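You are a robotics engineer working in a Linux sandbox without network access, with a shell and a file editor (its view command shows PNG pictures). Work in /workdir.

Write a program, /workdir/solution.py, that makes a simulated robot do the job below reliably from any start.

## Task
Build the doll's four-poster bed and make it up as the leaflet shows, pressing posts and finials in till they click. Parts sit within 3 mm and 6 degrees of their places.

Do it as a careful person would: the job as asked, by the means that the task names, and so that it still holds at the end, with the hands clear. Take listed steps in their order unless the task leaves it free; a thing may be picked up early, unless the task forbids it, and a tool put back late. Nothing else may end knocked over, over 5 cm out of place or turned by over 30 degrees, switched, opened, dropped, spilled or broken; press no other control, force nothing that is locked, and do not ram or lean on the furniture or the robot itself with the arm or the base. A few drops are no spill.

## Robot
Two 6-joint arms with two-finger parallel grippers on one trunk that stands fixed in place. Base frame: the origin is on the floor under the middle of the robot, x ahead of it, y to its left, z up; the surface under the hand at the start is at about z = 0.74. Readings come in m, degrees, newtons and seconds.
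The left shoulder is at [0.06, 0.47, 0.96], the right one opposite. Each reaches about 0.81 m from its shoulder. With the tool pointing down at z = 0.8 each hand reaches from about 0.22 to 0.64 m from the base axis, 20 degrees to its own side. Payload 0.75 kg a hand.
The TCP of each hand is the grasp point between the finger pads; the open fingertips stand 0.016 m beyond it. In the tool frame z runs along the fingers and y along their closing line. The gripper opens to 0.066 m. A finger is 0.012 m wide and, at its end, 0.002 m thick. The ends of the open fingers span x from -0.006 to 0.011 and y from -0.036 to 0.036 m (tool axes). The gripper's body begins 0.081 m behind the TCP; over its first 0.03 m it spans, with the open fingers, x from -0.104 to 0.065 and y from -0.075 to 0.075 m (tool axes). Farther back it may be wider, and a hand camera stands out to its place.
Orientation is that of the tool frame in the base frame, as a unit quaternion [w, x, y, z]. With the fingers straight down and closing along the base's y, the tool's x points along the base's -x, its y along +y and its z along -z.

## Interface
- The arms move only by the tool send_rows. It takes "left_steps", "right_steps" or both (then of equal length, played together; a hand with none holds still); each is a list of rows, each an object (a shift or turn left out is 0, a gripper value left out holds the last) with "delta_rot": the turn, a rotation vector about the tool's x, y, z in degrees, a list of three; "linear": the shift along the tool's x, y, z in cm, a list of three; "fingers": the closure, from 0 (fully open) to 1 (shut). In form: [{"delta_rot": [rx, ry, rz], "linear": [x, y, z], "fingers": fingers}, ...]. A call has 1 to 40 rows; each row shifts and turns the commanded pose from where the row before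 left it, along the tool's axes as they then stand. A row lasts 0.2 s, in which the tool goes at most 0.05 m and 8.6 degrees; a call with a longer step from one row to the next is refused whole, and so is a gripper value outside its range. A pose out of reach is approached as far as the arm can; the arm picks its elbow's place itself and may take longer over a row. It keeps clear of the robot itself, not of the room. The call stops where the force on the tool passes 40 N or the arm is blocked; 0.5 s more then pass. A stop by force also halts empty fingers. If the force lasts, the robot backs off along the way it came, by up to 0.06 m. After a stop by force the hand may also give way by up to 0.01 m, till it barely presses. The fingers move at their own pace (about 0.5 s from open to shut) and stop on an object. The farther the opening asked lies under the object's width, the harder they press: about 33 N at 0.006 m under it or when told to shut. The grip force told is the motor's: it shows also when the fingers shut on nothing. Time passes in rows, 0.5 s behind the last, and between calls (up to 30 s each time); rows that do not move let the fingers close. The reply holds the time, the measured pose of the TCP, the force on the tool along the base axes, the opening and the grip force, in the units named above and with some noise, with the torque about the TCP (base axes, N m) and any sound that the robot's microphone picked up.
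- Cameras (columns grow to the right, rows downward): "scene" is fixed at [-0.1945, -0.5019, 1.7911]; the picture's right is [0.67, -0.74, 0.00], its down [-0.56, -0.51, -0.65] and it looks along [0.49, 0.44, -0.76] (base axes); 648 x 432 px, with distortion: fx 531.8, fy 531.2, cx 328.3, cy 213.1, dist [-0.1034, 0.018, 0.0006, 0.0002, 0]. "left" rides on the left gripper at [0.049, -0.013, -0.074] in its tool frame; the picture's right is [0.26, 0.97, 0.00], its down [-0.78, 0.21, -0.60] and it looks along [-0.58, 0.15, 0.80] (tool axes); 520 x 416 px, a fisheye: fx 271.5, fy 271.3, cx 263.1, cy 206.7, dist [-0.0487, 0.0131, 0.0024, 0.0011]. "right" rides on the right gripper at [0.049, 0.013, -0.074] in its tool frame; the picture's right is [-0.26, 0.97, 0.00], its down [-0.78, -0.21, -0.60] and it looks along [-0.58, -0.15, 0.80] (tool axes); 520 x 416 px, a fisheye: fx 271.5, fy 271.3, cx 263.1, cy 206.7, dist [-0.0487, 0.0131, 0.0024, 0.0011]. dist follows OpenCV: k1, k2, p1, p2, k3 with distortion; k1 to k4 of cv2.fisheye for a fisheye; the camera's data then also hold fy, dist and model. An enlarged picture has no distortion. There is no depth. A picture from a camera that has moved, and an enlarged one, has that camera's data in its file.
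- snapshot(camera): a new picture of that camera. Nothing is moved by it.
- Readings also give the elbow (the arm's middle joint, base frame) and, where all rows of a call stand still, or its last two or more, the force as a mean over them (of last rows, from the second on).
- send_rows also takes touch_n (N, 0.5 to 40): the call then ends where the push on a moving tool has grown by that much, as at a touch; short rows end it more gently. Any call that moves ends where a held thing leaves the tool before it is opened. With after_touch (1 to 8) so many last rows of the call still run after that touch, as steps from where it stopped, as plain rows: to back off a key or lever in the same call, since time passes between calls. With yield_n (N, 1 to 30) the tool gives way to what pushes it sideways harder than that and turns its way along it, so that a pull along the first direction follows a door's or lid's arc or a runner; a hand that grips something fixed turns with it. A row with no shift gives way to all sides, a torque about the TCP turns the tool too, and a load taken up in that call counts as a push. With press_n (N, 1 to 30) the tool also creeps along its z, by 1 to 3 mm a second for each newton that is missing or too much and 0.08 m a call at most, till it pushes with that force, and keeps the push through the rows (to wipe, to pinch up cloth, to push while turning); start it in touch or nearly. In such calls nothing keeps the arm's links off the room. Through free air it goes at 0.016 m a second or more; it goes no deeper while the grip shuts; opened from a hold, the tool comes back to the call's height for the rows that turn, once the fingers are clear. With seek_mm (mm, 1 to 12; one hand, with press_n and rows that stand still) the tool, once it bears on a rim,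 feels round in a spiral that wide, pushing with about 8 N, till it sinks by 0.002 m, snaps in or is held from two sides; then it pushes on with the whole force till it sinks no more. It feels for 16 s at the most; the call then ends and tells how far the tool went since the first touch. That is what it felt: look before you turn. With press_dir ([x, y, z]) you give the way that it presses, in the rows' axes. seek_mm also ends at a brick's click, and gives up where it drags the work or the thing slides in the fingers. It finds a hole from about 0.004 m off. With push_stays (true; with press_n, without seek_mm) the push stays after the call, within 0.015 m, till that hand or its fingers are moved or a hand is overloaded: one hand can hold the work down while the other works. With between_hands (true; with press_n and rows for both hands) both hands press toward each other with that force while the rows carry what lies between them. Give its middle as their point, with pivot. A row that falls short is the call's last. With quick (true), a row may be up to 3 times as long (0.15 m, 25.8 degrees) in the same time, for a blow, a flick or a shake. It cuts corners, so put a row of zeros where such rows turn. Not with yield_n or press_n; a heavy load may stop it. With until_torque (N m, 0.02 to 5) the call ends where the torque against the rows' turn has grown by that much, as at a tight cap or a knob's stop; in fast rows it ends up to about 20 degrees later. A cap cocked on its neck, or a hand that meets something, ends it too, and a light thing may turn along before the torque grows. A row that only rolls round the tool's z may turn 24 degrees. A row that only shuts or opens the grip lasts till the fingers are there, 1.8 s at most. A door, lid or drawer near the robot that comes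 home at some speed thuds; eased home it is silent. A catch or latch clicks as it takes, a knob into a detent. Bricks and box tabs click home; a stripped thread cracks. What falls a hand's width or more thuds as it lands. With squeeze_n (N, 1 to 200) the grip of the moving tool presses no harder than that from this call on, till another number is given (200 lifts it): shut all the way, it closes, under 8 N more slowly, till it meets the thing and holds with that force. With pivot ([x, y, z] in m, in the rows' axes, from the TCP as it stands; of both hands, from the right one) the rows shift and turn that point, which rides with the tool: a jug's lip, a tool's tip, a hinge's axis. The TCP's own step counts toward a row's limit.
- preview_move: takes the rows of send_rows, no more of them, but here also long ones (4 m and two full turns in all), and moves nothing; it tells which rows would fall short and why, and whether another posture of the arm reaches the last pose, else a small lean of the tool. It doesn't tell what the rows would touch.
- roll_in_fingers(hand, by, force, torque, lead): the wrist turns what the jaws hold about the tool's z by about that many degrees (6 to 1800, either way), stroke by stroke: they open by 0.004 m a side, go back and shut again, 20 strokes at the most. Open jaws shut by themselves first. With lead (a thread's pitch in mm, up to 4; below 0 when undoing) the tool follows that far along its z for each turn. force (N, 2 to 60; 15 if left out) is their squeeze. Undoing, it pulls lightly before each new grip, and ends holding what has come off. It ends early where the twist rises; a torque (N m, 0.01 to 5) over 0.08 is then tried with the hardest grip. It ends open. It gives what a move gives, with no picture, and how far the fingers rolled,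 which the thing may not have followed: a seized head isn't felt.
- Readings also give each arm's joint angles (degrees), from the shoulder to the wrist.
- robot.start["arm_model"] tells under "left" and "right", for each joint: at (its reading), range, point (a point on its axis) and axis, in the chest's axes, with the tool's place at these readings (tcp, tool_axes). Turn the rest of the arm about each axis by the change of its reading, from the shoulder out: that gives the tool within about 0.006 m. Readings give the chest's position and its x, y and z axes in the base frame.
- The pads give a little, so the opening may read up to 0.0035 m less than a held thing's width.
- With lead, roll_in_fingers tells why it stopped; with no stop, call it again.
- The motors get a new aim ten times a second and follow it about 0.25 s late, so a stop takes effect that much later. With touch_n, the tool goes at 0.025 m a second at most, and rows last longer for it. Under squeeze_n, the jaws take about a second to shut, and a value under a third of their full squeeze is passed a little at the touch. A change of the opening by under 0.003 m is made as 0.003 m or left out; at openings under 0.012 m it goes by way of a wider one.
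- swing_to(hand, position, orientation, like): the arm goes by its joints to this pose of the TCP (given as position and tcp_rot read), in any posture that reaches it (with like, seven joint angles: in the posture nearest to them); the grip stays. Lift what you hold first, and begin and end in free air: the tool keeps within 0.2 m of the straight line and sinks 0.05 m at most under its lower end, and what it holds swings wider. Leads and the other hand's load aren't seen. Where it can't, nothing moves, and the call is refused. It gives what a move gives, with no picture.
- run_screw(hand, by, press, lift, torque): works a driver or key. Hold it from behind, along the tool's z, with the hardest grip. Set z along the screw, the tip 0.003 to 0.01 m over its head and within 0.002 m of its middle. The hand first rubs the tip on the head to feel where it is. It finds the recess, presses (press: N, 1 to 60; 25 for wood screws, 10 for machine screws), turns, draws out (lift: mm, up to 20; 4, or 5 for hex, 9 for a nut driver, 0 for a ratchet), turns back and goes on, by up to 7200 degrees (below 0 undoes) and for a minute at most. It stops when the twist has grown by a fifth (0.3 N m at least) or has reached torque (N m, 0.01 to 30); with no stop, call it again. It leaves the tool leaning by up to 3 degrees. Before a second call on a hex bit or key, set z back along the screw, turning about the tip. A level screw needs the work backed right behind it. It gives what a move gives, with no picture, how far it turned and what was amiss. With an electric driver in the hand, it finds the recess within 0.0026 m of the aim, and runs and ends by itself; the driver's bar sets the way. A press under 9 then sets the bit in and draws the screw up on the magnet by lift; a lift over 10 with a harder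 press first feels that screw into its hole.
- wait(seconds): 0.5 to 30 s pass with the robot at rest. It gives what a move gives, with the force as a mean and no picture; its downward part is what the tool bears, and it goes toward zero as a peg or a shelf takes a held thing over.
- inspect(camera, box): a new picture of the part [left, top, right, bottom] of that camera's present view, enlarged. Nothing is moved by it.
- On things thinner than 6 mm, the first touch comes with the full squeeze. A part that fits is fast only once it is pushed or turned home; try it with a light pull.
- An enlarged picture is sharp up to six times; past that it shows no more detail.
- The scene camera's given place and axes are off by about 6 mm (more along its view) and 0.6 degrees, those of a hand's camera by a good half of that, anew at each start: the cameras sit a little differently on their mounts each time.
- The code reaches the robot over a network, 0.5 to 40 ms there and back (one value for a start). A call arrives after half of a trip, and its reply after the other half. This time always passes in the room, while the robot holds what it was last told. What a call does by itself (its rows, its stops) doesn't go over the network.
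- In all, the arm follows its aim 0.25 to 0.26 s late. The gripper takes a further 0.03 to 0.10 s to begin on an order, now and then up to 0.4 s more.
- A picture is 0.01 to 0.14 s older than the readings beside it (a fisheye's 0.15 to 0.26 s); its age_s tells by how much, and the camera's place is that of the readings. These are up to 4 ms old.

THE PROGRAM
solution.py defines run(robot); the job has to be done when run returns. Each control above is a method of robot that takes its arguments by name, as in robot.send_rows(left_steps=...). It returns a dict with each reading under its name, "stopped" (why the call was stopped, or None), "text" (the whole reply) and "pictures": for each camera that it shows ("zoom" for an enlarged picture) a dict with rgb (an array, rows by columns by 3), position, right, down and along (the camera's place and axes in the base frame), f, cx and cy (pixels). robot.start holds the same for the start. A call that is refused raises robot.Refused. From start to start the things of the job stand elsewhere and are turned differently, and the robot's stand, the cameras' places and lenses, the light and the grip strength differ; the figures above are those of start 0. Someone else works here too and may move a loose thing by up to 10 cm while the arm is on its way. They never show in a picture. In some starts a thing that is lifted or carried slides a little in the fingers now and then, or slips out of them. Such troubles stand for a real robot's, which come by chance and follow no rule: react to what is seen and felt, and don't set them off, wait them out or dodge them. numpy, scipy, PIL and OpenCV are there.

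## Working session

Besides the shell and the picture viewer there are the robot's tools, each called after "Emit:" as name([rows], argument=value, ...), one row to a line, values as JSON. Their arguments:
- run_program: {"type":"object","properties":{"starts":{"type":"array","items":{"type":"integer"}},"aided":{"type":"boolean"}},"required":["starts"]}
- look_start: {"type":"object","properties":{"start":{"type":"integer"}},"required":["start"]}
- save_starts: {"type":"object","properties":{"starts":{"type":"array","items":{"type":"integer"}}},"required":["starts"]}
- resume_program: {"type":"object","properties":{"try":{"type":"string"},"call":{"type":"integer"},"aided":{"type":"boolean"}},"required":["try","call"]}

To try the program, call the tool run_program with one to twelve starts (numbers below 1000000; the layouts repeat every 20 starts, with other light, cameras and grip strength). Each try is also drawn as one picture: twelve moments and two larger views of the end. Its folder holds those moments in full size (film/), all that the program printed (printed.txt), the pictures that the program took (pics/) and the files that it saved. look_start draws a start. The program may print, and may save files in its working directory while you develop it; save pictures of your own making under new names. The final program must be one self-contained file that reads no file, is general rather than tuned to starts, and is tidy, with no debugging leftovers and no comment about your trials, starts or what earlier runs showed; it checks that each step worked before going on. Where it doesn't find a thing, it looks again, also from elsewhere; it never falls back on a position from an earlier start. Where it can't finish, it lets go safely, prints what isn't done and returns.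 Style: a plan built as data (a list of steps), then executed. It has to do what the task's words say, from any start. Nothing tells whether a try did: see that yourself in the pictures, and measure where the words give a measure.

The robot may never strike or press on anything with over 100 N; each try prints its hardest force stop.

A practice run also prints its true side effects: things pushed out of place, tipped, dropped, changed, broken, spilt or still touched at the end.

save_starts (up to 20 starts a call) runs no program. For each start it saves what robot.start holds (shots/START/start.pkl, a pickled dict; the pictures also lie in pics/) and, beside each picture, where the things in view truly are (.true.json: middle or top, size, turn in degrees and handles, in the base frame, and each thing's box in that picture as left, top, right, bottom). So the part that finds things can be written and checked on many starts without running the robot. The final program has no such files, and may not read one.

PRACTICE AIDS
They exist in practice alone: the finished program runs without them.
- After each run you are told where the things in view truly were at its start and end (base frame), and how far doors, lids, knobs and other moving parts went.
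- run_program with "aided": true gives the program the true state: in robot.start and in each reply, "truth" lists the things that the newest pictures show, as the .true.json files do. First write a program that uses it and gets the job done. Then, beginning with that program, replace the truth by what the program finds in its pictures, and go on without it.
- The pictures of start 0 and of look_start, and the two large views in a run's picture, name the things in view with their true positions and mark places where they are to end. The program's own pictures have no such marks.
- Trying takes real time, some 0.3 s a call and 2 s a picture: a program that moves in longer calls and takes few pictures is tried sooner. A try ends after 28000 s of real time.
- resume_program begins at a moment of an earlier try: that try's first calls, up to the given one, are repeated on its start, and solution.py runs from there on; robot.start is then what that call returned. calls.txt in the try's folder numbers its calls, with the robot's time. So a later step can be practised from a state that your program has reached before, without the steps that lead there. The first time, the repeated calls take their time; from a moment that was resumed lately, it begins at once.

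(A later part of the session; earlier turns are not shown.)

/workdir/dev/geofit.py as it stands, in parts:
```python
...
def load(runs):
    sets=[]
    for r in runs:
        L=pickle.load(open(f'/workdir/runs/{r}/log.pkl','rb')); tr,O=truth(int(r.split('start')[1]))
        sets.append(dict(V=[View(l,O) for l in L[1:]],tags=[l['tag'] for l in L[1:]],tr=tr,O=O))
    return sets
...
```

```bash
cd /workdir && cat src/a_math.py src/b_solid.py src/c_model.py
```

```text
import itertools

import cv2
import numpy as np
from scipy import ndimage
from scipy.spatial import ConvexHull
from scipy.spatial.transform import Rotation

# ---------------------------------------------------------------- frames
MM = 1e-3
X, Y, Z = np.eye(3)


def unit(v):
    v = np.asarray(v, float)
    return v / np.maximum(np.linalg.norm(v, axis=-1, keepdims=True), 1e-12)


def norm(v):
    return np.linalg.norm(v, axis=-1)


def turn(axis, degrees):
    return Rotation.from_rotvec(unit(axis) * np.radians(degrees)).as_matrix()


def rotvec(R):
    return Rotation.from_matrix(R[:3, :3]).as_rotvec()


def frame(p=(0, 0, 0), R=np.eye(3)):
    T = np.eye(4)
    T[:3, :3], T[:3, 3] = R, p
    return T


def inv(T):
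    return frame(-T[:3, :3].T @ T[:3, 3], T[:3, :3].T)


def apply(T, P):
    return np.asarray(P) @ T[:3, :3].T + T[:3, 3]


def shifted(T, d):
    return frame(T[:3, 3] + d, T[:3, :3])


def nudged(T, d):
    """T shifted by d[:3] and turned about its own origin by d[3:], both in the outer axes."""
    return frame(T[:3, 3] + d[:3], Rotation.from_rotvec(d[3:]).as_matrix() @ T[:3, :3])


def gap(A, B):
    """The nudge that takes A to B."""
    return np.r_[B[:3, 3] - A[:3, 3], rotvec(B[:3, :3] @ A[:3, :3].T)]


def between(a, b):
    """The least rotation that takes direction a to direction b."""
    c = np.cross(a, b)
    return turn(c, np.degrees(np.arctan2(norm(c), np.dot(a, b))))


def angle(a, b):
    return np.degrees(np.arccos(np.clip(np.dot(unit(a), unit(b)), -1, 1)))


# ---------------------------------------------------------------- solids and bodies
class Solid:
    """A convex piece of one material, given by its corner points in mm."""

    def __init__(self, points, material):
        self.material = material
        self.points = np.asarray(points, float) * MM
        hull = ConvexHull(self.points)
        planes = hull.equations
        self.planes = planes[np.unique(planes.round(6) + 0.0, axis=0, return_index=True)[1]]
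        face, corner = np.nonzero(hull.neighbors > np.arange(len(planes))[:, None])
        sides = np.stack([planes[face, :3], planes[hull.neighbors[face, corner], :3]], 1)
        ends = np.stack([hull.simplices[face, (corner + 1) % 3], hull.simplices[face, (corner + 2) % 3]], 1)
        real = (sides[:, 0] * sides[:, 1]).sum(1) < 0.9999
        self.ends, self.sides = self.points[ends[real]], sides[real]
        self.centre = (self.points.min(0) + self.points.max(0)) / 2
        self.radius = norm(self.points - self.centre).max()

    def hit(self, origin, rays):
        """Where rays from origin enter the solid (inf if they miss), and the normal there."""
        slope = rays @ self.planes[:, :3].T
        slope[np.abs(slope) < 1e-9] = 1e-9
        t = -(self.planes[:, :3] @ origin + self.planes[:, 3]) / slope
        enter = np.where(slope < 0, t, -np.inf)
        face = enter.argmax(1)
        t_in = enter[np.arange(len(rays)), face]
        inside = (t_in < np.where(slope > 0, t, np.inf).min(1)) & (t_in > 0)
        return np.where(inside, t_in, np.inf), self.planes[face, :3]


def box(x, y, z, material):
    return Solid(list(itertools.product(x, y, z)), material)


def about(middle, half):
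    return middle - half, middle + half


def ring(radius, z, at=(0, 0), n=24):
    a = np.arange(n) * 2 * np.pi / n
    return np.c_[at[0] + radius * np.cos(a), at[1] + radius * np.sin(a), np.full(n, z)]


def bore(at, z, radius):
    """The dark mouth of a round hole."""
    return Solid(np.r_[ring(radius, z, at), ring(radius, z + 0.02, at)], "hole")


def turned(material, *pieces):
    """A body of revolution about z, from convex pieces of its (z, radius) outline."""
    return [Solid(np.concatenate([ring(r, z) for z, r in piece]), material) for piece in pieces]


def cushion(size, corner, edge, material):
    """A box with rounded upright corners and rounded upper and lower edges."""
    points = []
    for a, b in itertools.product(np.radians(np.arange(0, 91, 22.5)), np.radians([0, 30, 60, 90])):
        r = corner - edge + edge * np.cos(b)
        points.append([size[0] / 2 - corner + r * np.cos(a), size[1] / 2 - corner + r * np.sin(a),
                       size[2] / 2 - edge + edge * np.sin(b)])
    signs = np.array(list(itertools.product((-1, 1), repeat=3)))
    return Solid((np.array(points)[:, None] * signs).reshape(-1, 3) + [0, 0, size[2] / 2], material)


class Body:
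    """Solids that move together. `local` is their pose on the parent, or on the board if there is none."""

    def __init__(self, solids=(), local=np.eye(4), parent=None):
        self.solids, self.local, self.parent = solids, local, parent

    @property
    def pose(self):
        return self.parent.pose @ self.local if self.parent else self.local

    def rides_on(self, other):
        return self is other or bool(self.parent and self.parent.rides_on(other))


def cast(bodies, origin, rays):
    """For each ray: the distance to the first solid, its material and normal, and its body's number."""
    depth, normal = np.full(len(rays), np.inf), np.zeros((len(rays), 3))
    material, owner = np.full(len(rays), "", "U10"), np.full(len(rays), -1)
    for number, body in enumerate(bodies):
        R = body.pose[:3, :3]
        o, d = apply(inv(body.pose), origin), rays @ R
        centres = np.array([s.centre for s in body.solids]) - o
        radii = np.array([s.radius for s in body.solids])
        near = (centres ** 2).sum(1)[:, None] - (centres @ d.T) ** 2 < radii[:, None] ** 2
        for solid, row in zip(body.solids, near):
            i = np.flatnonzero(row)
            if len(i):
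                t, n = solid.hit(o, d[i])
                first = t < depth[i]
                i = i[first]
                depth[i], normal[i], material[i], owner[i] = t[first], n[first] @ R.T, solid.material, number
    return depth, material, normal, owner


# ---------------------------------------------------------------- the kit, in mm
# The board's frame: origin in the middle of the mat's top, x away from the robot, z up.
SIDES = (-1, 1)
TABLE_Z, FLOOR_Z, DECK_Z, FRAME_Z = -9.0, 17.6, 39.0, 50.0
BED_X = 75.0
SOCKETS = [(BED_X + 36 * a, 68.0 * b) for a in (1, -1) for b in SIDES]
POST_HOLDERS = [(95.0, -165.0 - 58 * k) for k in range(4)]
FINIAL_STANDS = [(-115.0, a * y) for a in SIDES for y in (275.0, 330.0)]
PANEL_HOLDERS = {"headboard": (-110.0, 185.0), "footboard": (-110.0, -185.0)}


def board_solids():
    solids = [box((-160, 160), (-390, 390), (TABLE_Z, -0.01), "pine"),
              box((-160, 160), (-390, 390), (-0.01, 0), "mat"),
              box((-25, 133), (-105, 105), (0, FLOOR_Z), "pine"),
              box(about(BED_X, 29.5), (-61, 61), (36.9, DECK_Z), "pine")]
    for x, y in SOCKETS:
        solids += [box(about(x, 6.95), about(y, 6.95), (FLOOR_Z, FRAME_Z), "mahogany"), bore((x, y), FRAME_Z, 4.26)]
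    for a in SIDES:
        solids += [box(about(BED_X, 29.05), about(68 * a, 6.95), (34.4, 49.2), "mahogany"),
                   box(about(BED_X, 27.65), about(68 * a, 2.4), (49.2, 49.22), "hole"),
                   box(about(BED_X + 32.25 * a, 2.75), (-61.05, 61.05), (36.9, 47.2), "mahogany"),
                   box(about(BED_X, 32), about(54.8 * a, 3.3), (FLOOR_Z, 36.9), "mahogany")]
    for x, y in PANEL_HOLDERS.values():
        solids.append(box(about(x, 8.2), about(y, 33.8), (0, 13), "pine"))
    for x, y in FINIAL_STANDS:
        solids += [box(about(x, 9.6), about(y, 9.6), (0, 8), "pine"), bore((x, y), 8, 3.7)]
    for x, y in POST_HOLDERS:
        solids += [box(about(x, 10.5), about(y, 10.5), (0, 11.6), "pine"), bore((x, y), 11.6, 4.3)]
    return solids


def trundle_solids():
    solids = [box((-29, -26), (-52, 52), (0.5, 17.5), "mahogany"), box((-26, -23), (-46.3, 46.3), (0, 16.2), "pine"),
              box((-23, 38), (-46.3, 46.3), (0, 1.8), "pine"), box((38, 41), (-46.3, 46.3), (0, 16.2), "pine")]
    for a in SIDES:
        wall = [(-26, 49.2), (-26, 46.3), (38, 49.2), (41, 46.3)]
        solids.append(Solid([(x, a * y, z) for x, y in wall for z in (0, 16.2)], "pine"))
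    for x0, x1, r in [(-41, -35, 4.6), (-35, -29, 2.3)]:
        solids.append(Solid(np.r_[ring(r, x0), ring(r, x1)][:, [2, 0, 1]] + [0, 0, 9.3], "brass"))
    return solids


def panel_solids(height, arch):
    outline = [(-1, 0), (1, 0)] + [(a, height - arch * a * a) for a in np.linspace(-1, 1, 9)]
    return [Solid([(x, 26.8 * a, z) for x in (-2, 2) for a, z in outline], "panel")]


def canopy_solids():
    solids = [box((-34.1, 34.1), (-2.9, 2.9), (0.5, 16.9), "mahogany")]
    for a in SIDES:
        solids += [box(about(36 * a, 1.9), (-61.55, 61.55), (0.5, 16), "mahogany"),
                   box((-29.55, 29.55), about(68 * a, 1.9), (0.5, 16), "mahogany")]
        for b in SIDES:
            solids += [box(about(36 * a, 6.45), about(68 * b, 6.45), (0, 17), "mahogany"),
                       bore((36 * a, 68 * b), 17, 3.62)]
    return solids


SHAPES = {
    "trundle": trundle_solids(),
    "headboard": panel_solids(56, 6.7),
    "footboard": panel_solids(34, 6.2),
    "mattress": [cushion((56, 119, 18), 9, 3.5, "ticking")],
    "pillow": [cushion((44, 26, 12), 8, 3.5, "linen")],
    "quilt": [cushion((56, 82, 9), 9, 3.3, "patchwork")],
    "canopy": canopy_solids(),
    "post": turned("mahogany", [(0, 2.5), (2.5, 3.7), (11.5, 3.7)], [(11.5, 6.3), (17, 6.3), (19.5, 4.1)],
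                   [(19.5, 4.1), (29, 5.9), (37, 5.9), (45.5, 4)], [(45.5, 4), (48.5, 5.8), (51.5, 5.8), (54.5, 4.4)],
                   [(54.5, 4.4), (64, 5.3), (82, 5.2), (102, 3.9)], [(102, 3.9), (105.5, 6), (109.5, 6)],
                   [(109.5, 2.9), (115, 2.9), (117.5, 1.5)]),
    "finial": turned("brass", [(0, 1.7), (2.3, 3), (7.2, 3)], [(7.2, 5.4), (9.2, 5.4), (11, 3.4)],
                     [(11, 3.4), (13.3, 5.9), (20.5, 5.9), (24, 3.7), (26.3, 0.7)]),
}
```

```bash
cd /workdir && cat src/d_vision.py dev/env.py dev/loc.py dev/base.py dev/mont.py
```

```text
# ---------------------------------------------------------------- pictures
# Mean and spread of log(R/G), log(G/B) and log brightness of each material, taken against the mat's.
COLOURS = {
    "mat": ((0.0, 0.0, -0.05), (0.04, 0.045, 0.3)),
    "table": ((0.09, 0.09, 0.4), (0.05, 0.06, 0.3)),
    "pine": ((0.30, 0.50, -0.15), (0.07, 0.13, 0.5)),
    "mahogany": ((0.56, 0.45, -0.8), (0.13, 0.17, 0.5)),
    "panel": ((0.52, 0.3, -0.7), (0.14, 0.3, 0.5)),
    "hole": ((0.45, 0.4, -1.8), (0.25, 0.3, 0.55)),
    "brass": ((0.32, 1.0, -0.5), (0.11, 0.33, 0.6)),
    "black": ((0.08, 0.08, -1.5), (0.11, 0.13, 0.5)),
    "ticking": ((0.04, 0.04, 0.2), (0.07, 0.07, 0.35)),
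    "linen": ((0.09, 0.07, 0.45), (0.05, 0.06, 0.25)),
    "patchwork": ((0.2, 0.04, 0.2), (0.25, 0.12, 0.35)),
}


def tones(rgb):
    logs = np.log(np.asarray(rgb, np.float32) + 6)
    return np.stack([logs[..., 0] - logs[..., 1], logs[..., 1] - logs[..., 2], logs.mean(-1)], -1)


def likeness(tone, material):
    """From 0 to 1: how much a tone looks like the material."""
    mean, spread = COLOURS[material]
    return 1 / (1 + ((((tone - mean) / spread) ** 2).sum(-1) / 7) ** 3)


class View:
    """A picture. Its camera's pose on the board is that of the body `camera`."""

    def __init__(self, picture, camera):
        self.camera = camera
        self.rgb = cv2.GaussianBlur(picture["rgb"].astype(np.float32), (0, 0), 0.7)
        self.size = np.array(self.rgb.shape[1::-1])
        self.f = np.array([picture["f"], picture.get("fy", picture["f"])])
        self.c = np.array([picture["cx"], picture["cy"]])
        self.lens = [*picture["dist"][::-1], 1] if picture.get("model") == "fisheye" else None
        self.mat = None

    @property
    def origin(self):
        return self.camera.pose[:3, 3]

    def project(self, points):
        C = apply(inv(self.camera.pose), points)
        if self.lens is None:
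            return C[..., :2] / np.maximum(C[..., 2:], 1e-4) * self.f + self.c
        off = np.arctan2(norm(C[..., :2]), C[..., 2])
        return unit(C[..., :2]) * (off * np.polyval(self.lens, off * off))[..., None] * self.f + self.c

    def rays(self, pixels):
        x = (pixels - self.c) / self.f
        off = np.arctan(norm(x))
        for _ in range(0 if self.lens is None else 6):
            off = norm(x) / np.polyval(self.lens, off * off)
        return np.c_[unit(x) * np.sin(off)[:, None], np.cos(off)] @ self.camera.pose[:3, :3].T

    def shows(self, pixels, margin=4):
        inside = (pixels > margin).all(-1) & (pixels < self.size - 1 - margin).all(-1)
        return inside if self.lens is None else inside & (norm(pixels - self.c) < self.f[0] - margin)

    def colour(self, pixels):
        pixels = pixels.astype(np.float32)
        return cv2.remap(self.rgb, pixels[..., 0], pixels[..., 1], cv2.INTER_LINEAR, borderMode=cv2.BORDER_REPLICATE)

    def tone(self, pixels):
        return tones(self.colour(pixels)) - self.mat

    def balance(self, bodies, known=None):
        """Take the mat's tone from the picture; `known` is its tone in this camera's earlier ones."""
        grid = np.stack(np.meshgrid(*[np.linspace(5, s - 6, 48) for s in self.size]), -1).reshape(-1, 2)
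        grid = grid[self.shows(grid)]
        tone = tones(self.colour(grid[None])[0])
        material = cast(bodies, self.origin, self.rays(grid))[1]
        if known is None:
            greys = tone[(material == "mat") & (tone[:, 2] > 4) & (norm(tone[:, :2]) < 0.25)]
            if len(greys) >= 20:
                bluest = greys[np.argsort(greys[:, :2].sum(1))[:len(greys) // 2]]
                self.mat = np.median(bluest, 0)
            return
        levels = []
        for name, offset in (("mat", 0), ("pine", -0.05)):
            mean, spread = COLOURS[name]
            fits = (material == name) & (norm((tone - known - mean)[:, :2] / spread[:2]) < 1.5) & (tone[:, 2] > 3.9)
            levels = np.r_[levels, tone[fits, 2] - offset]
        self.mat = np.r_[known[:2], np.median(levels) if len(levels) >= 20 else known[2]]


def outline(view, bodies, fitted, spacing):
    """Points on the edges of the fitted bodies that this view should show, and what lies on their two sides."""
    origin, found = view.origin, []
    for number, body in enumerate(bodies):
        if body not in fitted:
            continue
        local = apply(inv(body.pose), origin)
        for solid in body.solids:
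            facing = np.einsum("esk,ek->es", solid.sides, local - solid.ends[:, 0]) > 0
            crease = facing.all(1) & ((solid.sides[:, 0] * solid.sides[:, 1]).sum(1) < 0.5)
            ends = apply(body.pose, solid.ends[(facing[:, 0] != facing[:, 1]) | crease])
            along = ends[:, 1] - ends[:, 0]
            sight = ends.mean(1) - origin
            counts = norm(np.cross(along, unit(sight))) / norm(sight) * view.f[0] / spacing + 1e-9
            marks = np.arange(0.5, counts.sum())
            i = np.searchsorted(np.cumsum(counts), marks)
            share = (np.cumsum(counts)[i] - marks) / counts[i]
            found.append(np.c_[ends[i, 1] - share[:, None] * along[i], unit(along[i]), np.full(len(i), number)])
    found = np.concatenate(found)
    found = found[view.shows(view.project(found[:, :3]), 6)]
    points, pixels = found[:, :3], view.project(found[:, :3])
    normals = unit(view.project(points + 1e-4 * found[:, 3:6]) - pixels)[:, ::-1] * [1, -1]
    probes = np.concatenate([pixels + k * normals for k in (-2, 2, -0.1, 0.1)])
    depth, material, face, _ = (a.reshape(4, len(points), *a.shape[1:]) for a in cast(bodies, origin, view.rays(probes)))
    beyond = depth[2:] - norm(points - origin)
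    good = (beyond.min(0) > -2 * MM) & (np.abs(beyond).min(0) < 2 * MM) & (material[:2] == material[2:]).all(0)
    for a, b in ((0, 1), (2, 3)):
        good &= (material[a] != material[b]) | ((face[a] * face[b]).sum(1) < 0.5)
    return points[good], pixels[good], normals[good], material[:2, good], found[good, 6].astype(int)


def find_edges(view, pixels, normals, materials, reach):
    """How far along its normal each edge lies in the picture, and how sure that is (0 to 1)."""
    steps = np.arange(-reach - 2.5, reach + 2.6, 0.5)
    line = pixels[:, None] + steps[:, None] * normals[:, None]
    along = (normals[:, ::-1] * [1, -1])[:, None]
    profile = np.mean([view.colour(line + k * along) for k in (-1.5, 0, 1.5)], 0)
    slope = norm(profile[:, 2:] - profile[:, :-2])
    tone = tones(profile) - view.mat
    match = np.ones((2, *tone.shape[:2]))
    for side, name in itertools.product((0, 1), set(materials.ravel()) - {""}):
        rows = materials[side] == name
        match[side, rows] = likeness(tone[rows], name)
    before, after = match[0, :, :-10], match[1, :, 10:]
    plain = np.isin(materials, ("", "mat", "table"))[:, :, None]
    agree = np.maximum(before, 0.25 * plain[0]) * np.maximum(after, 0.25 * plain[1])
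    agree *= view.shows(line[:, 5:-5], 3)
    for side, shift in ((0, slice(None, -10)), (1, slice(10, None))):
        expected = np.isin(materials[side], ("black", "hole", "mahogany", "panel"))[:, None]
        agree *= np.where(expected, 1, 1 - likeness(tone[:, shift], "black"))
    left, middle, right = slope[:, 3:-5], slope[:, 4:-4], slope[:, 5:-3]
    sure = agree * ((middle > left) & (middle >= right)) * middle ** 2 / (middle ** 2 + 60)
    best = (sure * np.sqrt(middle) * np.exp(-(steps[5:-5] / reach) ** 2)).argmax(1)
    a, b, c, sure = (v[np.arange(len(best)), best] for v in (left, middle, right, sure))
    sure = sure * np.where(materials[0] == materials[1], 0.4, 1)
    return steps[5:-5][best] + np.clip(0.25 * (a - c) / np.minimum(a - 2 * b + c, -1e-6), -0.5, 0.5), sure


def fit(views, bodies, fitted, unknowns, reaches):
    """Move the unknown poses till the fitted bodies' edges lie on those in the pictures.

    unknowns maps a body to the covariance of its present pose; reaches are the search widths in
    pixels, round by round. Gives each unknown's new covariance, and for each fitted body the
    number of its edge points that were found and that were looked for.
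    """
    nodes = list(unknowns)
    prior = {node: node.local for node in nodes}
    stiffness = np.zeros((6 * len(nodes),) * 2)
    for k, node in enumerate(nodes):
        stiffness[6 * k:6 * k + 6, 6 * k:6 * k + 6] = np.linalg.inv(unknowns[node])
    for reach in reaches:
        rows, offsets, weights, owners = [np.zeros((0, len(stiffness)))], [[]], [[]], [[]]
        for view in views:
            points, pixels, normals, materials, owner = outline(view, bodies, fitted, 4 if reach < 6 else 6)
            if not len(points):
                continue
            offset, sure = find_edges(view, pixels, normals, materials, reach)
            push = np.stack([((view.project(points + 1e-5 * e) - pixels) * normals).sum(1) for e in np.eye(3)], 1) * 1e5
            row = []
            for node in nodes:
                moves = np.array([body.rides_on(node) for body in bodies])[owner] - 1.0 * view.camera.rides_on(node)
                axes = node.parent.pose[:3, :3] if node.parent else np.eye(3)
                row.append(moves[:, None] * np.c_[push @ axes, np.cross(points - node.pose[:3, 3], push) @ axes])
            rows.append(np.hstack(row))
            offsets.append(offset)
            weights.append(sure)
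            owners.append(owner)
        rows, offsets, weights, owners = map(np.concatenate, (rows, offsets, weights, owners))
        pull = stiffness @ np.concatenate([gap(node.local, prior[node]) for node in nodes])
        step = np.zeros(len(pull))
        for scale in np.geomspace(reach * 0.7, max(reach / 5, 0.7), 5):
            weight = weights / (1 + ((offsets - rows @ step) / scale) ** 2) ** 2 / (1 + scale ** 2) / 2
            information = rows.T @ (rows * weight[:, None]) + stiffness
            step = np.linalg.solve(information, rows.T @ (weight * offsets) + pull)
        for k, node in enumerate(nodes):
            node.local = nudged(node.local, step[6 * k:6 * k + 6])
    hits = (np.abs(offsets - rows @ step) < 1.2) & (weights > 0.12)
    counts = {body: (int(hits[owners == n].sum()), int((owners == n).sum()))
              for n, body in enumerate(bodies) if body in fitted}
    covariance = np.linalg.inv(information)
    return {node: covariance[6 * k:6 * k + 6, 6 * k:6 * k + 6] for k, node in enumerate(nodes)}, counts


def spread(mm, degrees):
    """The covariance of a pose, from its spread along and about the three axes."""
    return np.diag(np.r_[np.broadcast_to(mm, 3) * MM, np.radians(np.broadcast_to(degrees, 3))] ** 2)
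import pickle,sys,json,glob,time,os
for f in sorted(glob.glob('/workdir/src/[a-z]_*.py')): exec(compile(open(f).read(),f,'exec'))
np.set_printoptions(precision=4,suppress=True,linewidth=200)
sys.path.insert(0,'/workdir/dev')
from mont import mont
def truth(start):
    T={}
    for c in ['scene','left','right']:
        for t in json.load(open(f'/workdir/shots/{start%20}/pics/000_{c}.true.json'))['things']: T[(t['name'],tuple(t['centre']))]=t
    tr=list(T.values()); b=[t for t in tr if 'grey' in t['name']][0]['centre']
    return tr,np.array([b[0],b[1],0.749])
def readpose(p,O=0): return frame(p['position']-O,Rotation.from_matrix(np.c_[p['right'],p['down'],p['along']]).as_matrix())
def draw(v,bodies,fitted,k=1.5,reach=3):
    im=cv2.resize(v.rgb.astype(np.uint8),None,fx=k,fy=k,interpolation=cv2.INTER_CUBIC)
    P,u,n,m,o=outline(v,bodies,fitted,4)
    if not len(P): return im
    off,s=find_edges(v,u,n,m,reach)
    for j,x in enumerate(u): cv2.circle(im,tuple(((x+0.5)*k*16-8).astype(int)),12,(0,255,0) if abs(off[j])<1.2 and s[j]>.12 else (255,0,255),-1,cv2.LINE_AA,4)
    return im
exec(open('/workdir/dev/env.py').read())
board=Body(board_solids())
def coarse(v):
    g=np.stack(np.meshgrid(np.linspace(5,v.size[0]-6,50),np.linspace(5,v.size[1]-6,40)),-1).reshape(-1,2); r=v.rays(g)
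    d,m,_,_=cast([board],v.origin,r); ok=np.isin(m,('mat','pine','mahogany')); P=v.origin+r[ok]*d[ok,None]; m=m[ok]
    t=tones(v.rgb)-v.mat; maps={k:cv2.GaussianBlur(likeness(t,k)*(1-likeness(t,'black')),(0,0),2) for k in('mat','pine','mahogany')}
    T0=v.camera.local; best=(-1,0)
    for yaw in(-6,-3,0,3,6):
        v.camera.local=T0@frame(R=turn(Z,yaw)); u=v.project(P); s=np.stack(np.meshgrid(np.arange(-40,41,4),np.arange(-40,41,4)),-1).reshape(-1,2); sc=0
        for k,w in(('mat',.3),('pine',1),('mahogany',2)):
            x=(u[m==k][None]+s[:,None]).astype(np.float32)
            if x.size: sc=sc+w*cv2.remap(maps[k].astype(np.float32),x[...,0],x[...,1],cv2.INTER_LINEAR).sum(1)
        i=sc.argmax()
        if sc[i]>best[0]: best=(sc[i],v.camera.local@frame(R=Rotation.from_rotvec([s[i,1]/v.f[0],-s[i,0]/v.f[0],0]).as_matrix()))
    v.camera.local=best[1]
out={}
for run in('005_start7','005_start3'):
    L=pickle.load(open(f'/workdir/runs/{run}/log.pkl','rb')); tr,O=truth(int(run.split('start')[1])); ims=[]
    for i,l in enumerate(L):
        if l['cam']=='scene' or l['box']: continue
        cam=Body(local=readpose(l,O)); V=[View(l,cam)]; V[0].balance([board]); t0=time.time()
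        if V[0].mat is None: continue
        coarse(V[0]); fit(V,[board],[board],{cam:spread(15,4)},[14,10,6])
        if i+1<len(L) and L[i+1]['box']: V.append(View(L[i+1],cam)); V[1].balance([board],V[0].mat)
        cov,n=fit(V,[board],[board],{cam:spread(15,4)},[5,3,3]); g=gap(readpose(l,O),cam.pose); h=l['cam']
        q=np.array(l['read'][h+'_joint angles'])[[0,1,3,4,5,6]]
        if run=='005_start7' and i%2: print(h,q,(g[:3]*1e3).round(1),np.degrees(g[3:]).round(2),n[board],(np.sqrt(np.diag(cov[cam]))[:3]*1e3).round(2),round(time.time()-t0,1))
        out.setdefault((run,h),[]).append((q,cam.pose,readpose(l,O),cov[cam],n[board],O))
        if i in(1,3,19,31,35,50): ims.append(draw(V[0],[board],[board],1.2))
    if run=='005_start7': mont(ims,'/workdir/pics/a.png',3)
pickle.dump(out,open('/workdir/dev/loc.pkl','wb'))
import numpy as np, pickle, time, os
from scipy.spatial.transform import Rotation as Rot
np.set_printoptions(precision=4,suppress=True,linewidth=200)
def quatR(q): return Rot.from_quat([q[1],q[2],q[3],q[0]]).as_matrix()
DOWN=np.diag([-1.,1,-1])
def Rz(d): return Rot.from_euler('z',d,degrees=True).as_matrix()
def Ry(d): return Rot.from_euler('y',d,degrees=True).as_matrix()
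def Rx(d): return Rot.from_euler('x',d,degrees=True).as_matrix()
def rows(p0,R0,p1,R1,step=0.04,ang=8):
    rv=Rot.from_matrix(R0.T@R1).as_rotvec(degrees=True)
    n=max(1,int(np.ceil(max(np.linalg.norm(p1-p0)/step,np.linalg.norm(rv)/ang))))
    out=[];R=R0
    for i in range(n):
        out.append(dict(delta_rot=list(map(float,rv/n)),linear=list(map(float,100*R.T@(p1-p0)/n))))
        R=R@Rot.from_rotvec(rv/n,degrees=True).as_matrix()
    return out
class Bot:
    verbose=True
    def __init__(s,robot):
        s.robot=robot; s.r=robot.start; s.log=[]
        s.cmd={h:s.pose(h) for h in('left','right')}
    def pose(s,h): return np.array(s.r[h+'_position']),quatR(s.r[h+'_tcp_rot'])
    def go(s,h,p,R,fingers=None,step=0.04,hold=0,**kw):
        p=np.array(p,float); rs=rows(*s.cmd[h],p,R,step)+[{} for _ in range(hold)]
        if fingers is not None: rs[0]['fingers']=fingers
        s.r=s.robot.send_rows(**{h+'_steps':rs},**kw); s.cmd[h]=(p,R)
        pm,Rm=s.pose(h)
        if s.verbose: print(h,p,'err',((pm-p)*1000).round(1),Rot.from_matrix(Rm@R.T).as_rotvec(degrees=True).round(1),s.r[h+'_ft_force'],s.r[h+'_width'],s.r['stopped'],s.r[h+'_joint angles'])
        return s.r
    def pic(s,cam,box=None,tag=''):
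        t=time.time()
        r=s.robot.snapshot(camera=cam) if box is None else s.robot.inspect(camera=cam,box=[int(b) for b in box])
        p=dict(list(r['pictures'].values())[0]); p.update(cam=cam,box=box,tag=tag,truth=r.get('truth'),read={k:v for k,v in s.r.items() if k not in('pictures','truth','text')})
        s.log.append(p); 
        return p
    def save(s):
        pickle.dump(s.log,open('log.pkl','wb')); pickle.dump({k:v for k,v in s.robot.start.items()},open('start.pkl','wb'))
def project(p,X):
    X=np.atleast_2d(X); C=(X-p['position'])@np.array([p['right'],p['down'],p['along']]).T
    x=C[:,:2]/C[:,2:]
    if p.get('model')=='fisheye':
        r=np.hypot(C[:,0],C[:,1]); th=np.arctan2(r,C[:,2]); k=p['dist']
        x=C[:,:2]*(th*(1+k[0]*th**2+k[1]*th**4+k[2]*th**6+k[3]*th**8)/np.maximum(r,1e-9))[:,None]
    elif p.get('model')=='radial':
        k=p['dist']; r2=(x**2).sum(1); a,b=x.T
        x=x*(1+k[0]*r2+k[1]*r2**2+k[4]*r2**3)[:,None]+np.c_[2*k[2]*a*b+k[3]*(r2+2*a*a),k[2]*(r2+2*b*b)+2*k[3]*a*b]
    return x*[p['f'],p.get('fy',p['f'])]+[p['cx'],p['cy']]

CAMP={'left':np.array([0.049,-0.013,-0.074]),'right':np.array([0.049,0.013,-0.074])}
def lookpose(h,X,R,dist,ray=(-0.35,0,0.93)):
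    ray=np.array(ray,float); ray[1]=0.09 if h=='left' else -0.09; ray/=np.linalg.norm(ray)
    return np.array(X)-R@(CAMP[h]+dist*ray)
import pickle,sys,numpy as np
from PIL import Image,ImageDraw
def mont(ims,out,cols=3,scale=1.0,labels=None):
    ims=[Image.fromarray(i) if isinstance(i,np.ndarray) else i for i in ims]
    if scale!=1: ims=[i.resize((int(i.width*scale),int(i.height*scale)),Image.LANCZOS) for i in ims]
    w=max(i.width for i in ims);h=max(i.height for i in ims)
    W=Image.new('RGB',(w*min(cols,len(ims)),h*((len(ims)+cols-1)//cols)))
    for k,i in enumerate(ims):
        W.paste(i,(w*(k%cols),h*(k//cols)))
        if labels: ImageDraw.Draw(W).text((w*(k%cols)+3,h*(k//cols)+3),str(labels[k]),fill=(0,255,0))
    W.save(out)
if __name__=='__main__':
    L=pickle.load(open(sys.argv[1]+'/log.pkl','rb')); idx=eval(sys.argv[2])
    mont([L[i]['rgb'] for i in idx],'/workdir/pics/a.png',int(sys.argv[3]) if len(sys.argv)>3 else 3,float(sys.argv[4]) if len(sys.argv)>4 else 1,[f"{i} {L[i].get('tag','')}" for i in idx])
```

View /workdir/pics/a.png

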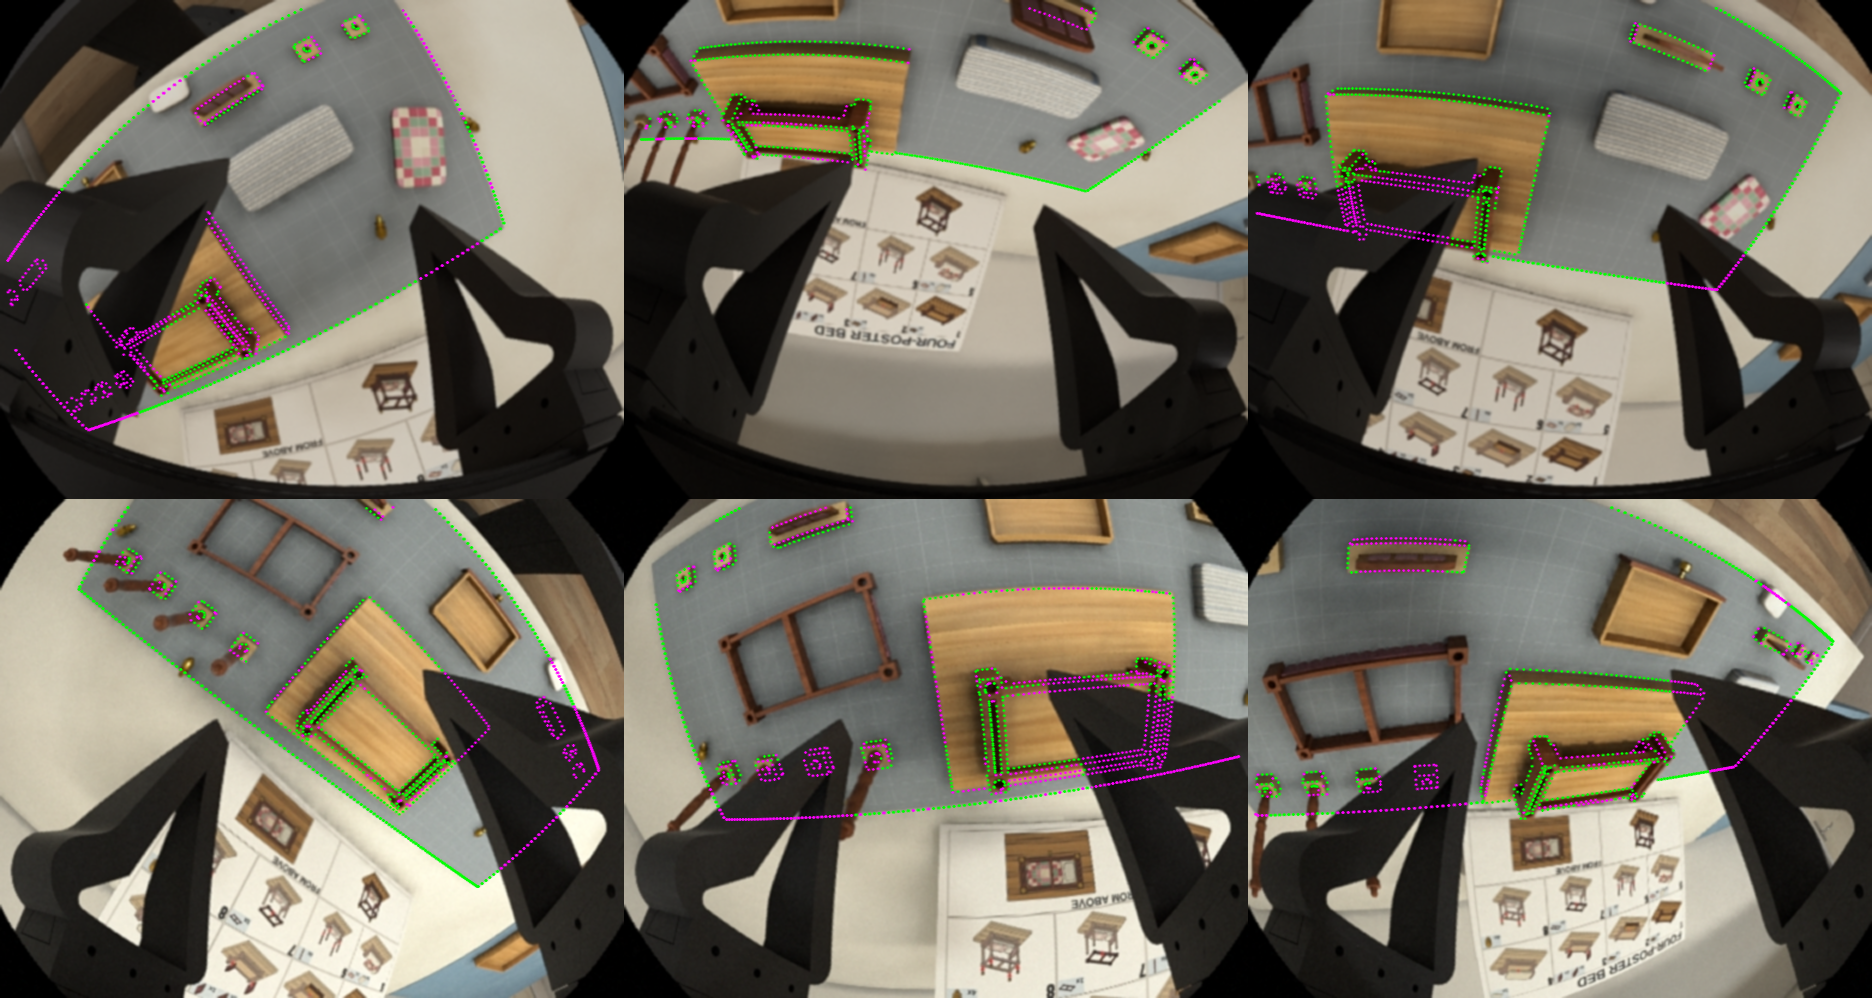

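View /workdir/start0/pics/000_scene.png

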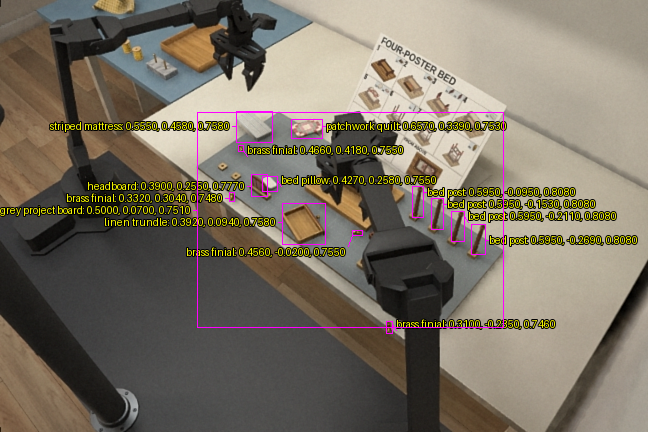

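View /workdir/runs/003_start0/pics/008_zoom.png

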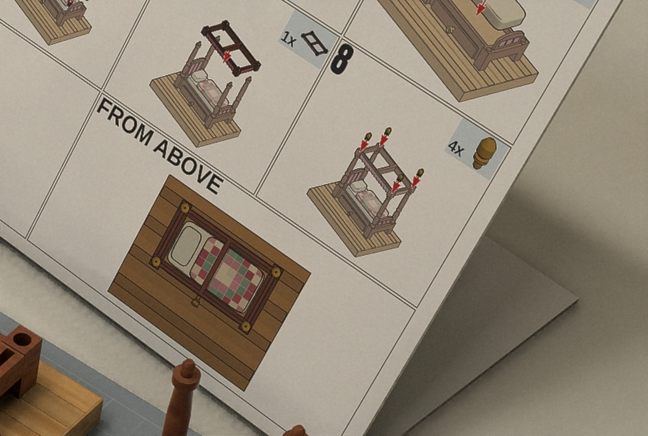

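```bash
cd /workdir && cat dev/kin0.py && cat solution.py | tail -32 && python3 -c "
import pickle
o=pickle.load(open('dev/loc.pkl','rb'))
for k,v in o.items(): print(k,len(v),[x[4] for x in v])
s=pickle.load(open('shots/0/start.pkl','rb')); print(s.keys()); print(s['arm_model']['left']); print({k:(v if k!='rgb' else v.shape) for k,v in s['pictures']['left'].items()})
"
```

```text
import sys; sys.path.insert(0,'/workdir/dev')
from base import *
J=[0,1,3,4,5,6]
class Kin:
    def __init__(s,m):
        s.at=np.array(m['at'])[J]; s.pt=np.array(m['point'])[J]+[0,0,0.96]; s.ax=np.array(m['axis'])[J]; s.ax/=np.linalg.norm(s.ax,axis=1)[:,None]
        s.p=np.array(m['tcp'])+[0,0,0.96]; s.R=np.array(m['tool_axes']).T
    def fk(s,q):
        R=np.eye(3);t=np.zeros(3); P=[];A=[]
        for i in range(6):
            P.append(R@s.pt[i]+t);A.append(R@s.ax[i])
            r=Rot.from_rotvec(s.ax[i]*np.radians(q[i]-s.at[i])).as_matrix()
            t=R@(s.pt[i]-r@s.pt[i])+t; R=R@r
        return R@s.p+t,R@s.R,np.array(P),np.array(A)
if __name__=='__main__':
    for run in('005_start7','005_start3'):
        st=pickle.load(open(f'/workdir/runs/{run}/start.pkl','rb')); L=pickle.load(open(f'/workdir/runs/{run}/log.pkl','rb'))
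        for h in('left','right'):
            K=Kin(st['arm_model'][h]); print(h); p,R,P,A=K.fk(np.zeros(6)); print(p,R.round(3).tolist(),P.round(4).tolist(),A.round(3).tolist())
            E=[];C=[]
            for l in L:
                if l['cam']!=h or l['box']: continue
                r=l['read'];q=np.array(r[h+'_joint angles'])[J]; p,R,_,_=K.fk(q); Rm=quatR(r[h+'_tcp_rot'])
                E.append(np.r_[(p-r[h+'_position'])*1000,Rot.from_matrix(R.T@Rm).as_rotvec(degrees=True)])
                C.append(np.r_[Rm.T@(l['position']-r[h+'_position'])*1000,Rm.T@l['right'],Rm.T@l['down'],Rm.T@l['along']])
            print('fk err',np.mean(E,0).round(2),np.std(E,0).round(2)); print('cam',np.mean(C,0).round(4),np.std(C,0).round(3))
def lookpose(h,X,R,dist,ray=(-0.35,0,0.93)):
    ray=np.array(ray,float); ray[1]=0.09 if h=='left' else -0.09; ray/=np.linalg.norm(ray)
    return np.array(X)-R@(CAMP[h]+dist*ray)
def run(robot):
    B=Bot(robot); B.verbose=False
    tr=robot.start['truth']; tr=tr if isinstance(tr,list) else tr['things']
    b=[t for t in tr if 'grey' in t['name']][0]['centre']; O=np.array([b[0],b[1],0.749])
    C=robot.start['pictures']['scene']['position']
    T=np.array([O+[x,y,0] for x in(-.15,0,.15) for y in np.linspace(-.38,.38,9)])
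    for h,sg in(('left',1),('right',-1)):
        best=None
        for a in (-80,-60,-40,-20,0,20,40,60):
            S=np.array([0.06,sg*0.47,0.96]); u=np.array([np.cos(np.radians(a)),sg*np.sin(np.radians(a)),0])
            pts=np.array([S+u*r+[0,0,z] for r,z in[(0,0),(-.05,.15),(-.1,.28),(.05,.28),(.2,.28),(.2,.15),(.2,.05)]])
            d=T-C; d/=np.linalg.norm(d,axis=1)[:,None]
            dist=np.linalg.norm(np.cross(pts[:,None]-C,d[None]),axis=2).min(0)
            c=(dist<0.11).sum()+abs(a)*1e-3+(100 if np.linalg.norm(pts-C,axis=1).min()<0.25 else 0)
            if best is None or c<best[0]: best=(c,a,S+u*0.2+[0,0,0.06])
        print(h,best)
        r=robot.swing_to(hand=h,position=list(map(float,best[2])),orientation=[0,0,1,0]); B.r=r
        print(r[h+'_position'],r[h+'_joint angles'],r['time'],r['text'].split('\n')[-1])
    sc=B.pic('scene')
    def zoom(X,tag,w=96):
        u=project(sc,X)[0]; u=np.clip(u,[w/2,w/3],[648-w/2,432-w/3])
        B.pic('scene',[u[0]-w/2,u[1]-w/3,u[0]+w/2,u[1]+w/3],tag)
    zoom(O+[0.054,0,0.02],'plate',150)
    zoom(O+[0.07,0.04,0.03],'bed');zoom(O+[0.07,-0.04,0.03],'bed')
    zoom(O+[-0.11,0.3,0.0],'stands');zoom(O+[-0.11,-0.3,0.0],'stands')
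    for t in sc['truth'] if isinstance(sc['truth'],list) else sc['truth']['things']:
        if 'grey' in t['name'] or 'bed frame' in t['name']: continue
        zoom(t['centre'],t['name'])
    B.save()
('005_start7', 'left') 22 [(1033, 1794), (989, 1268), (1020, 1830), (1254, 1785), (910, 1399), (1205, 1916), (1145, 1655), (1187, 1542), (448, 749), (656, 1044), (604, 974), (544, 823), (520, 661), (360, 452), (446, 665), (370, 484), (331, 763), (428, 532), (368, 495), (375, 497), (371, 496), (328, 507)]
('005_start7', 'right') 22 [(1603, 2162), (1765, 2641), (1137, 2278), (1534, 2385), (1362, 2483), (1058, 1917), (1095, 1772), (1160, 1797), (897, 1440), (773, 1152), (773, 1111), (622, 1052), (474, 792), (707, 1113), (620, 913), (764, 1240), (602, 1017), (638, 1110), (887, 1331), (765, 1202), (757, 1144), (656, 1223)]
('005_start3', 'left') 22 [(1357, 2037), (1199, 1573), (1182, 1882), (1127, 1941), (1200, 1618), (1458, 2150), (1182, 1897), (1651, 2020), (604, 973), (830, 1193), (605, 1117), (604, 980), (514, 702), (432, 593), (562, 813), (455, 600), (449, 606), (495, 621), (495, 620), (523, 649), (444, 646), (481, 631)]
('005_start3', 'right') 22 [(1383, 2232), (1527, 2262), (910, 2143), (983, 2162), (697, 2273), (986, 1756), (910, 1594), (1033, 1639), (475, 1203), (597, 1017), (575, 852), (496, 852), (431, 784), (581, 973), (582, 889), (538, 1033), (464, 890), (543, 1105), (586, 1078), (632, 1060), (489, 873), (647, 1226)]
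dict_keys(['stopped', 'text', 'time', 'left_position', 'left_tcp_rot', 'left_ft_force', 'left_torque', 'left_width', 'left_grip_force', 'left_joint angles', 'left_elbow', 'right_position', 'right_tcp_rot', 'right_ft_force', 'right_torque', 'right_width', 'right_grip_force', 'right_joint angles', 'right_elbow', 'chest position', 'chest axes', 'pictures', 'arm_model'])
{'at': [15.82, 10.79, 0.0, 82.5, -0.03, 88.01, 15.68], 'range': [[-175.0, 175.0], [-104.0, 70.0], [0.0, 0.0], [2.0, 178.0], [-175.0, 175.0], [-105.0, 126.0], [-175.0, 175.0]], 'point': [[0.06, 0.47, -0.048], [0.06, 0.47, 0.0], [0.06, 0.47, 0.0], [0.1703, 0.4387, 0.2835], [0.3624, 0.3843, 0.2721], [0.4585, 0.3571, 0.2663], [0.4562, 0.3578, 0.1616]], 'axis': [[0.0, 0.0, -1.0], [0.2726, 0.9621, 0.0], [0.0, 0.0, 0.0], [0.2726, 0.9621, 0.0], [-0.9605, 0.2722, 0.0574], [0.2726, 0.9621, 0.0005], [0.0217, -0.0066, 0.9997]], 'slides': [False, False, False, False, False, False, False], 'tcp': [0.4542, 0.3584, 0.0666], 'tool_axes': [[-0.9998, 0.0016, 0.0209], [0.0017, 1.0, 0.0066], [-0.0209, 0.0066, -0.9998]]}
{'position': array([0.4078, 0.3459, 1.1018]), 'right': array([-0.2543,  0.9671,  0.012 ]), 'down': array([0.788 , 0.2   , 0.5822]), 'along': array([ 0.5606,  0.1576, -0.8129]), 'f': 271.5, 'cx': 263.1, 'cy': 206.7, 'fy': 271.3, 'dist': array([-0.0487,  0.0131,  0.0024,  0.0011]), 'model': 'fisheye', 'age_s': 0.246, 'rgb': (416, 520, 3)}
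```

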